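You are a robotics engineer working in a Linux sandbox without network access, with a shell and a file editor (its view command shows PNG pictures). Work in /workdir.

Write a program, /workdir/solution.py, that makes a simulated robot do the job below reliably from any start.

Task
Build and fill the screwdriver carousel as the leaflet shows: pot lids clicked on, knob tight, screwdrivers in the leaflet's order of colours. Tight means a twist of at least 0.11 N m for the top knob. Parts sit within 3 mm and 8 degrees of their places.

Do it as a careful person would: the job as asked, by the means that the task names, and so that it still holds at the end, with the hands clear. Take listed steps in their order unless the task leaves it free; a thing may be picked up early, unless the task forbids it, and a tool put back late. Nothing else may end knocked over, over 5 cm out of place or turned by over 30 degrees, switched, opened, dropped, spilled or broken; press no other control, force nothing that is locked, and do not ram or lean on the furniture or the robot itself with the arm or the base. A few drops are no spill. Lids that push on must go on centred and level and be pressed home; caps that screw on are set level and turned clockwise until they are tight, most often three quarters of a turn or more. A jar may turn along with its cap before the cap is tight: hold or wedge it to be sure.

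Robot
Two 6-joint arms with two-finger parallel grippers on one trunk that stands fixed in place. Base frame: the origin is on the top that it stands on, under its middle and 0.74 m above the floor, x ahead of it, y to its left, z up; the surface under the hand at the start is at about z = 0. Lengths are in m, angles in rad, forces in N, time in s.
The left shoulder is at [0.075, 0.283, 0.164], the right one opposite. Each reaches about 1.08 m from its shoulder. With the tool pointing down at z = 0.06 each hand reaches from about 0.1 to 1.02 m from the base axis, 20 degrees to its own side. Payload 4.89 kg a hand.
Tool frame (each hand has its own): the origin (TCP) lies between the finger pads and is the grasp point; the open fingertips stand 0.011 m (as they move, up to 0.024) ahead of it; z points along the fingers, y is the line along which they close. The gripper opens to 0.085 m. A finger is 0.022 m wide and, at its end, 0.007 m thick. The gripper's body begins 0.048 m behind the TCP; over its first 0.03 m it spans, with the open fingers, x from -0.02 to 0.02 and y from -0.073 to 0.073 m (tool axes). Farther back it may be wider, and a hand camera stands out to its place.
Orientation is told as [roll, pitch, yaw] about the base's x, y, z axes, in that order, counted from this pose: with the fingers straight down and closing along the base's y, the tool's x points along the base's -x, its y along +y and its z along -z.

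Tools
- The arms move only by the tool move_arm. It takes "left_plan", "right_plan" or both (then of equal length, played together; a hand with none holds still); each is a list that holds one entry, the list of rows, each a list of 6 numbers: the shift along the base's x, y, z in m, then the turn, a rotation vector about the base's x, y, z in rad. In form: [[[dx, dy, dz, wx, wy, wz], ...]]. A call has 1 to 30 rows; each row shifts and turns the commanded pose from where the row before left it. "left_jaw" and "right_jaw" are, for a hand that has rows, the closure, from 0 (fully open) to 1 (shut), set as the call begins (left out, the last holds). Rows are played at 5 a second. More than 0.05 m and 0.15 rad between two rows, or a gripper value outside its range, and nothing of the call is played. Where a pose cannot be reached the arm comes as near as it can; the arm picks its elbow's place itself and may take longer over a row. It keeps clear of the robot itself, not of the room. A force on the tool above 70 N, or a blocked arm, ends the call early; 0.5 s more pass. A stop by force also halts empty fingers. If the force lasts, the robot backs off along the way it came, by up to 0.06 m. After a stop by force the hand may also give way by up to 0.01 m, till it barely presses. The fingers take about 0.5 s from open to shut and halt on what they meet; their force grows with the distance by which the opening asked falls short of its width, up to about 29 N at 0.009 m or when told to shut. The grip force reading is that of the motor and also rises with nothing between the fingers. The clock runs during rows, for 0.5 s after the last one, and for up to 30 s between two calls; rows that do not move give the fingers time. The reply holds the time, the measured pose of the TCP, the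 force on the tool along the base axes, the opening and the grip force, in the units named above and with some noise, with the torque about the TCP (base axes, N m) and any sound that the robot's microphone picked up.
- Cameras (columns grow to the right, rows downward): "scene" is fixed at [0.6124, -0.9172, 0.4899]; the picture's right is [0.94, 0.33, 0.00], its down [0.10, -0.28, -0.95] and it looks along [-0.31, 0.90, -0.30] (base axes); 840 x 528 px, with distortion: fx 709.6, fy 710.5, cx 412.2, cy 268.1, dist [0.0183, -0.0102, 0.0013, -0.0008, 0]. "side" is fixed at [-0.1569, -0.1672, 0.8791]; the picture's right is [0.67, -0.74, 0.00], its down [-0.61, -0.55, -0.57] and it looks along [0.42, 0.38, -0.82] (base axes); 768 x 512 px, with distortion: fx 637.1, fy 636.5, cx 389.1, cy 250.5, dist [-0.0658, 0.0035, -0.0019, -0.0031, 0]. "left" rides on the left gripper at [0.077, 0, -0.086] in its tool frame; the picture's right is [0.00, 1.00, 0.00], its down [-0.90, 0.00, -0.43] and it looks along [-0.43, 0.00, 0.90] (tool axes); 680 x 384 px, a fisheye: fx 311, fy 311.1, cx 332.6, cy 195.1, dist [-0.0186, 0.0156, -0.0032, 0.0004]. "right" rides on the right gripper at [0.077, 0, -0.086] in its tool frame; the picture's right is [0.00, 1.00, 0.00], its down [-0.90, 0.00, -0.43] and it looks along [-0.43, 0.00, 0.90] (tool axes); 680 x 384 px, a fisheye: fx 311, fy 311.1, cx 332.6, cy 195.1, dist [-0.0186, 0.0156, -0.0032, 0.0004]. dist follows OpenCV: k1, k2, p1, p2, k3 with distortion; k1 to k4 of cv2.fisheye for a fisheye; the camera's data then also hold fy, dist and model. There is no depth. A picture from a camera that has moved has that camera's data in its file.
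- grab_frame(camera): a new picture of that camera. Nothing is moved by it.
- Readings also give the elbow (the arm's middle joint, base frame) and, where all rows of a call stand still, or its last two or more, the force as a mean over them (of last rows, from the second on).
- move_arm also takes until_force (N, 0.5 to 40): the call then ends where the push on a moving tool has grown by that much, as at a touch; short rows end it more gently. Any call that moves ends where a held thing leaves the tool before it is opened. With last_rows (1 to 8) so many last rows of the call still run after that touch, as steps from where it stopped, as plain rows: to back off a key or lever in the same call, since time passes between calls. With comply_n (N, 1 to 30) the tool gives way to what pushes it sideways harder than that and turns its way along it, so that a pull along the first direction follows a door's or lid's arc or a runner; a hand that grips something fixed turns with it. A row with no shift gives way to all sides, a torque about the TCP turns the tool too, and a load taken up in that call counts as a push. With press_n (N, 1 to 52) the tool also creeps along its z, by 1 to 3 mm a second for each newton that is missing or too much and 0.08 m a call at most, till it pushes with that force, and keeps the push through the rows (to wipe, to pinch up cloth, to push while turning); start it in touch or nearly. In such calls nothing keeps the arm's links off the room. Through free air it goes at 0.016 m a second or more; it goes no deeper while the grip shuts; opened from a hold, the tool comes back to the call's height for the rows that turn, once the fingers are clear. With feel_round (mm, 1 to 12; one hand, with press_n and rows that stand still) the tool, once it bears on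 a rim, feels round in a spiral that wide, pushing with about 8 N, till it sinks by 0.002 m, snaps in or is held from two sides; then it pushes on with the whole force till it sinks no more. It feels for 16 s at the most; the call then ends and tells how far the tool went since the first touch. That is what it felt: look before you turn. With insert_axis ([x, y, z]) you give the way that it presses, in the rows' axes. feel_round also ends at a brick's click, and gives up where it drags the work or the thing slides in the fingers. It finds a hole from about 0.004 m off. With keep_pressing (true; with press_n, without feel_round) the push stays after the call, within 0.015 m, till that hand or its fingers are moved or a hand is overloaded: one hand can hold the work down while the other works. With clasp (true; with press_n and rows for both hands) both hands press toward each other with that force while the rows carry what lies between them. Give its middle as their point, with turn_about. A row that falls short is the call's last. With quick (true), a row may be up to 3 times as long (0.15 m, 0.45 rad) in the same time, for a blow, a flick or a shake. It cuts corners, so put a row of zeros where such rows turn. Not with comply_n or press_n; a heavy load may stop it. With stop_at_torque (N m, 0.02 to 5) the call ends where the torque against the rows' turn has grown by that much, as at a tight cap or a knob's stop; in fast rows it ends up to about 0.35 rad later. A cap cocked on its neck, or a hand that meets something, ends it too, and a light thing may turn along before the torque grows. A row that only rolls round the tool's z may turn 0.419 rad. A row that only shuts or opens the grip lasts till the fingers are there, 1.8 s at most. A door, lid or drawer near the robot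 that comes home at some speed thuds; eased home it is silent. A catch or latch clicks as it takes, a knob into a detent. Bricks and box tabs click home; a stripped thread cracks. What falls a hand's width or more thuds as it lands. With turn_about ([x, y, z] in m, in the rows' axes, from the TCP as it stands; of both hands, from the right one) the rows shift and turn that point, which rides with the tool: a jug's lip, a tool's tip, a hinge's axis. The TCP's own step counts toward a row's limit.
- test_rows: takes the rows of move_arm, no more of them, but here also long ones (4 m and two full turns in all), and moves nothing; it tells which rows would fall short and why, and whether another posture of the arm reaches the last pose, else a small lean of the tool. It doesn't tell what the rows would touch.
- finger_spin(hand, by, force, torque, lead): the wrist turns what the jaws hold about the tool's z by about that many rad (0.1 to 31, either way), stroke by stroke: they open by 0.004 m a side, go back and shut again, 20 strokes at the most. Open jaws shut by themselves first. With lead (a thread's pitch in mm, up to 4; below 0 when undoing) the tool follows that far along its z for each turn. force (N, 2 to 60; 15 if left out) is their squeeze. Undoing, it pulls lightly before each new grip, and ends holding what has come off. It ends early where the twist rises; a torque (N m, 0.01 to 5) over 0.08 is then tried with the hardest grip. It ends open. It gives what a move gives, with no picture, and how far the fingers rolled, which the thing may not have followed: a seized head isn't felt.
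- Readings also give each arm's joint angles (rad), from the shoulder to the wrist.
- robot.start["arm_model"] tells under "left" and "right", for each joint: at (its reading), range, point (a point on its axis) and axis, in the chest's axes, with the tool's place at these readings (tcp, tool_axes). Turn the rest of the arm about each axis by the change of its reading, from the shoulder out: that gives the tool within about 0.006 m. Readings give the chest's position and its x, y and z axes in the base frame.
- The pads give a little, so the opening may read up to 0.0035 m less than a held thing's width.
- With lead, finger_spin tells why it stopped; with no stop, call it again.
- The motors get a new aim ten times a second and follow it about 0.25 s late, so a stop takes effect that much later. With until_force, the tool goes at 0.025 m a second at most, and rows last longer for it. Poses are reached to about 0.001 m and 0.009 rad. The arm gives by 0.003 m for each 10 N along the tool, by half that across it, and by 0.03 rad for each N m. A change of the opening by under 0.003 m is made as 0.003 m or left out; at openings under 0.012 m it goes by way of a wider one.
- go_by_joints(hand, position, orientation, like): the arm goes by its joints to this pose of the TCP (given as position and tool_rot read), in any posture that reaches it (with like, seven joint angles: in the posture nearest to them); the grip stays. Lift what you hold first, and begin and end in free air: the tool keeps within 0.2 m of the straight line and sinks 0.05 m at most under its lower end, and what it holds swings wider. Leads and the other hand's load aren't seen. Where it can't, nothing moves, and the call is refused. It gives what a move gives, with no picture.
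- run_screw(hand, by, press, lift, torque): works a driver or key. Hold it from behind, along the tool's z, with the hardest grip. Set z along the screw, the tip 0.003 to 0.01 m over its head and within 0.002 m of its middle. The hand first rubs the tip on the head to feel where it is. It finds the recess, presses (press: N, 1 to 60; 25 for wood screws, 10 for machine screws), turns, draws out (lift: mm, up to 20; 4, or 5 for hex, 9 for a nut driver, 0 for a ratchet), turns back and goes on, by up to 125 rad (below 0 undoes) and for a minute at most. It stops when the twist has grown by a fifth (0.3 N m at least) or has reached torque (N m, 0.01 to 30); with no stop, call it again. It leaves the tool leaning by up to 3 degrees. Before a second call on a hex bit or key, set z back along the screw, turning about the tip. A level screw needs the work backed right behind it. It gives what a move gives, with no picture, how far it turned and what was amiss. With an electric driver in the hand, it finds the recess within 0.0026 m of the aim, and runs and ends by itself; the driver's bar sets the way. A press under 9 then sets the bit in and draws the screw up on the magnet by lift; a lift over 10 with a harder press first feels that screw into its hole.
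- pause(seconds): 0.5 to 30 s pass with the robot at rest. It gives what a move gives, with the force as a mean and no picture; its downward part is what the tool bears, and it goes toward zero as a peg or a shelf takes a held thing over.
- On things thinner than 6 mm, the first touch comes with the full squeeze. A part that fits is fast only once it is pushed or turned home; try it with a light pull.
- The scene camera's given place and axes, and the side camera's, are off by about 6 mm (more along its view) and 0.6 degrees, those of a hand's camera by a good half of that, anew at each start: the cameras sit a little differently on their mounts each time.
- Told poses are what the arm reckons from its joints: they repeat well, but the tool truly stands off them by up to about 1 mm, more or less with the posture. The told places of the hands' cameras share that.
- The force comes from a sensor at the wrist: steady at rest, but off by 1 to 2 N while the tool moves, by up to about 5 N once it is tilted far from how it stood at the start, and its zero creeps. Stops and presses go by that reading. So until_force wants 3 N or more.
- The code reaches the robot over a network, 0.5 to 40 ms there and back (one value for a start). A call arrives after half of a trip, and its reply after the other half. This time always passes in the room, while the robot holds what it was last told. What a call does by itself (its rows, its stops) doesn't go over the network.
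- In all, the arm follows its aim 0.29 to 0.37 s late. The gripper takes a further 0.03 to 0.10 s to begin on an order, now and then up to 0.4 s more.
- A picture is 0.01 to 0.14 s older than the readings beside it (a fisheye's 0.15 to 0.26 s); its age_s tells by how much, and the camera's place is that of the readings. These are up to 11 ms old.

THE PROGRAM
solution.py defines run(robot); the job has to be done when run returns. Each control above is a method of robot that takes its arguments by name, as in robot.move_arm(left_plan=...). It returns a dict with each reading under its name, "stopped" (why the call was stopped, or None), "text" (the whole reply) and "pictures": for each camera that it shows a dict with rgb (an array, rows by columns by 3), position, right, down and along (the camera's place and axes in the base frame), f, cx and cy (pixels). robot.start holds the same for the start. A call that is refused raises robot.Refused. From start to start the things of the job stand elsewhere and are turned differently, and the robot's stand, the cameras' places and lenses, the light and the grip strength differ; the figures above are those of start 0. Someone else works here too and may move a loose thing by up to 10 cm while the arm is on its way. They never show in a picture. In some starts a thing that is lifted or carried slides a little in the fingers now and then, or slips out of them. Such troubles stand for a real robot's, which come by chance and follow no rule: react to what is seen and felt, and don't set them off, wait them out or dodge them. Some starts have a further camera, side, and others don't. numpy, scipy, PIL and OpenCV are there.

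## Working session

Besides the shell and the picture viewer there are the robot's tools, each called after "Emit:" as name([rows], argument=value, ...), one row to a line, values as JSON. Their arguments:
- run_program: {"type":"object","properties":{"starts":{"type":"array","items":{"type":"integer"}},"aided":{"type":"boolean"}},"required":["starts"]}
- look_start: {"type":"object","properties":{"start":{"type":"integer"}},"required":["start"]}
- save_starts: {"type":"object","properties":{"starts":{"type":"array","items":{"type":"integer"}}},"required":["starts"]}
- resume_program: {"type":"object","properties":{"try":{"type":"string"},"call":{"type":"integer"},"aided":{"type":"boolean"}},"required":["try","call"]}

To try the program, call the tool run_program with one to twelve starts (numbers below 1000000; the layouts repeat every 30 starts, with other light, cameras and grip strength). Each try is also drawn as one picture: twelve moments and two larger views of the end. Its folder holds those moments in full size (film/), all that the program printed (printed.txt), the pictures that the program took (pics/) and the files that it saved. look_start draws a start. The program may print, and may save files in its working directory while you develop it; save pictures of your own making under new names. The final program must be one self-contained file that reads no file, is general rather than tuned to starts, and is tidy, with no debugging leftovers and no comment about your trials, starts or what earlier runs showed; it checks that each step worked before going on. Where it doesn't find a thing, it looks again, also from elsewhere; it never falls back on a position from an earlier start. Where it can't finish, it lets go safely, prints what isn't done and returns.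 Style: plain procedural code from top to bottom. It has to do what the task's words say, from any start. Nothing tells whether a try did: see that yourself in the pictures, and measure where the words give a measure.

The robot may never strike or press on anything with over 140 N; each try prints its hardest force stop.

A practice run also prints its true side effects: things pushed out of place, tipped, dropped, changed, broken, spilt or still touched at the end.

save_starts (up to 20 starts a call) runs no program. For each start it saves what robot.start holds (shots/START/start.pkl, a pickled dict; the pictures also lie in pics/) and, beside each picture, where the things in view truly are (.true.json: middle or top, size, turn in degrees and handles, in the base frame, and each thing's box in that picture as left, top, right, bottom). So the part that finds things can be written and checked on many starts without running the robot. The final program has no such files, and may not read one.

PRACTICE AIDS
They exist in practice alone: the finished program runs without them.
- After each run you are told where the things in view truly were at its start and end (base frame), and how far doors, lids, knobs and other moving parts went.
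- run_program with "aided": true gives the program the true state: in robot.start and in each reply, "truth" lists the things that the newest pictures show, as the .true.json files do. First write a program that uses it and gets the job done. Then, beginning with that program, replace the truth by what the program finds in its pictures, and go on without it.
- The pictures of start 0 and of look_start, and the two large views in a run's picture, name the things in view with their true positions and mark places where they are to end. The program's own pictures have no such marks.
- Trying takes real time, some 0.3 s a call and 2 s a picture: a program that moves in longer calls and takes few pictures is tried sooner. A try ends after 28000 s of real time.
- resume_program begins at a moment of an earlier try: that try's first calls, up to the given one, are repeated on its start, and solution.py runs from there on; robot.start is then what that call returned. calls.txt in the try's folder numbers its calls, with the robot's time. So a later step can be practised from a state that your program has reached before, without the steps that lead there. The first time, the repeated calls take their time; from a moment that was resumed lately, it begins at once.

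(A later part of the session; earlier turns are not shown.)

View /workdir/v/ev4.png

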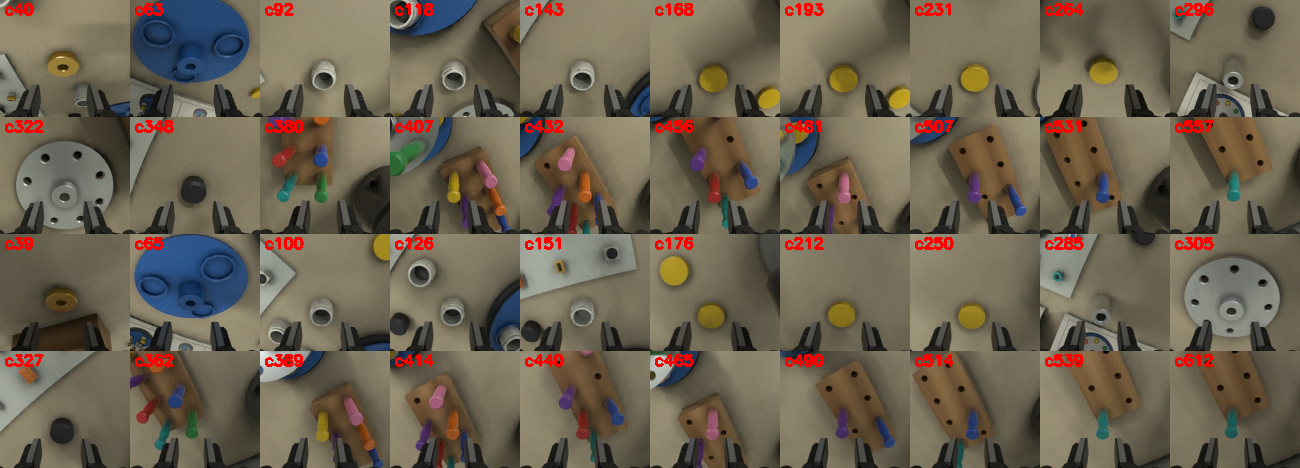

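```bash
cd /workdir && md5sum solution.py runs/02[89]_start*/solution.py runs/03[01]_start*/solution.py | cut -c1-32 | uniq -c; cat runs/02[89]_start*/printed.txt runs/03[01]_start*/printed.txt | sort | uniq -c; tail -22 solution.py
```

```text
     32 b25da60fcfd678139d53547939114ecd
     31 The carousel is built and filled.
        let_go()
    rise(260)


def run(robot):
    chest = np.array(robot.start['chest position'])
    left, right = (1000 * (chest + robot.start['arm_model'][hand]['point'][0]) for hand in ('left', 'right'))
    S.update(robot=robot, shoulder=right, fixed=[(left[0], left[1], 78, 240), (0, 0, 66, 110), (0, 0, 30, 900)],
             mount=np.zeros(6), white=None, centre=WORK_MIDDLE, turn=0., loose=[], block={},
             done=[], step=None, hold=None, failed=[], snapped=False)
    record(robot.start)
    take_aim()
    try:
        park_left_arm()
        get_bearings()
        for kind in STEPS:
            build_step(kind)
        print('The carousel is built and filled.')
    except (RuntimeError, LookupError, ValueError, robot.Refused) as trouble:
        print('Not done: %s (%s).' % (', '.join(STEPS[len(S['done']):]), trouble))
    with suppress(RuntimeError, robot.Refused):
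        withdraw()
```

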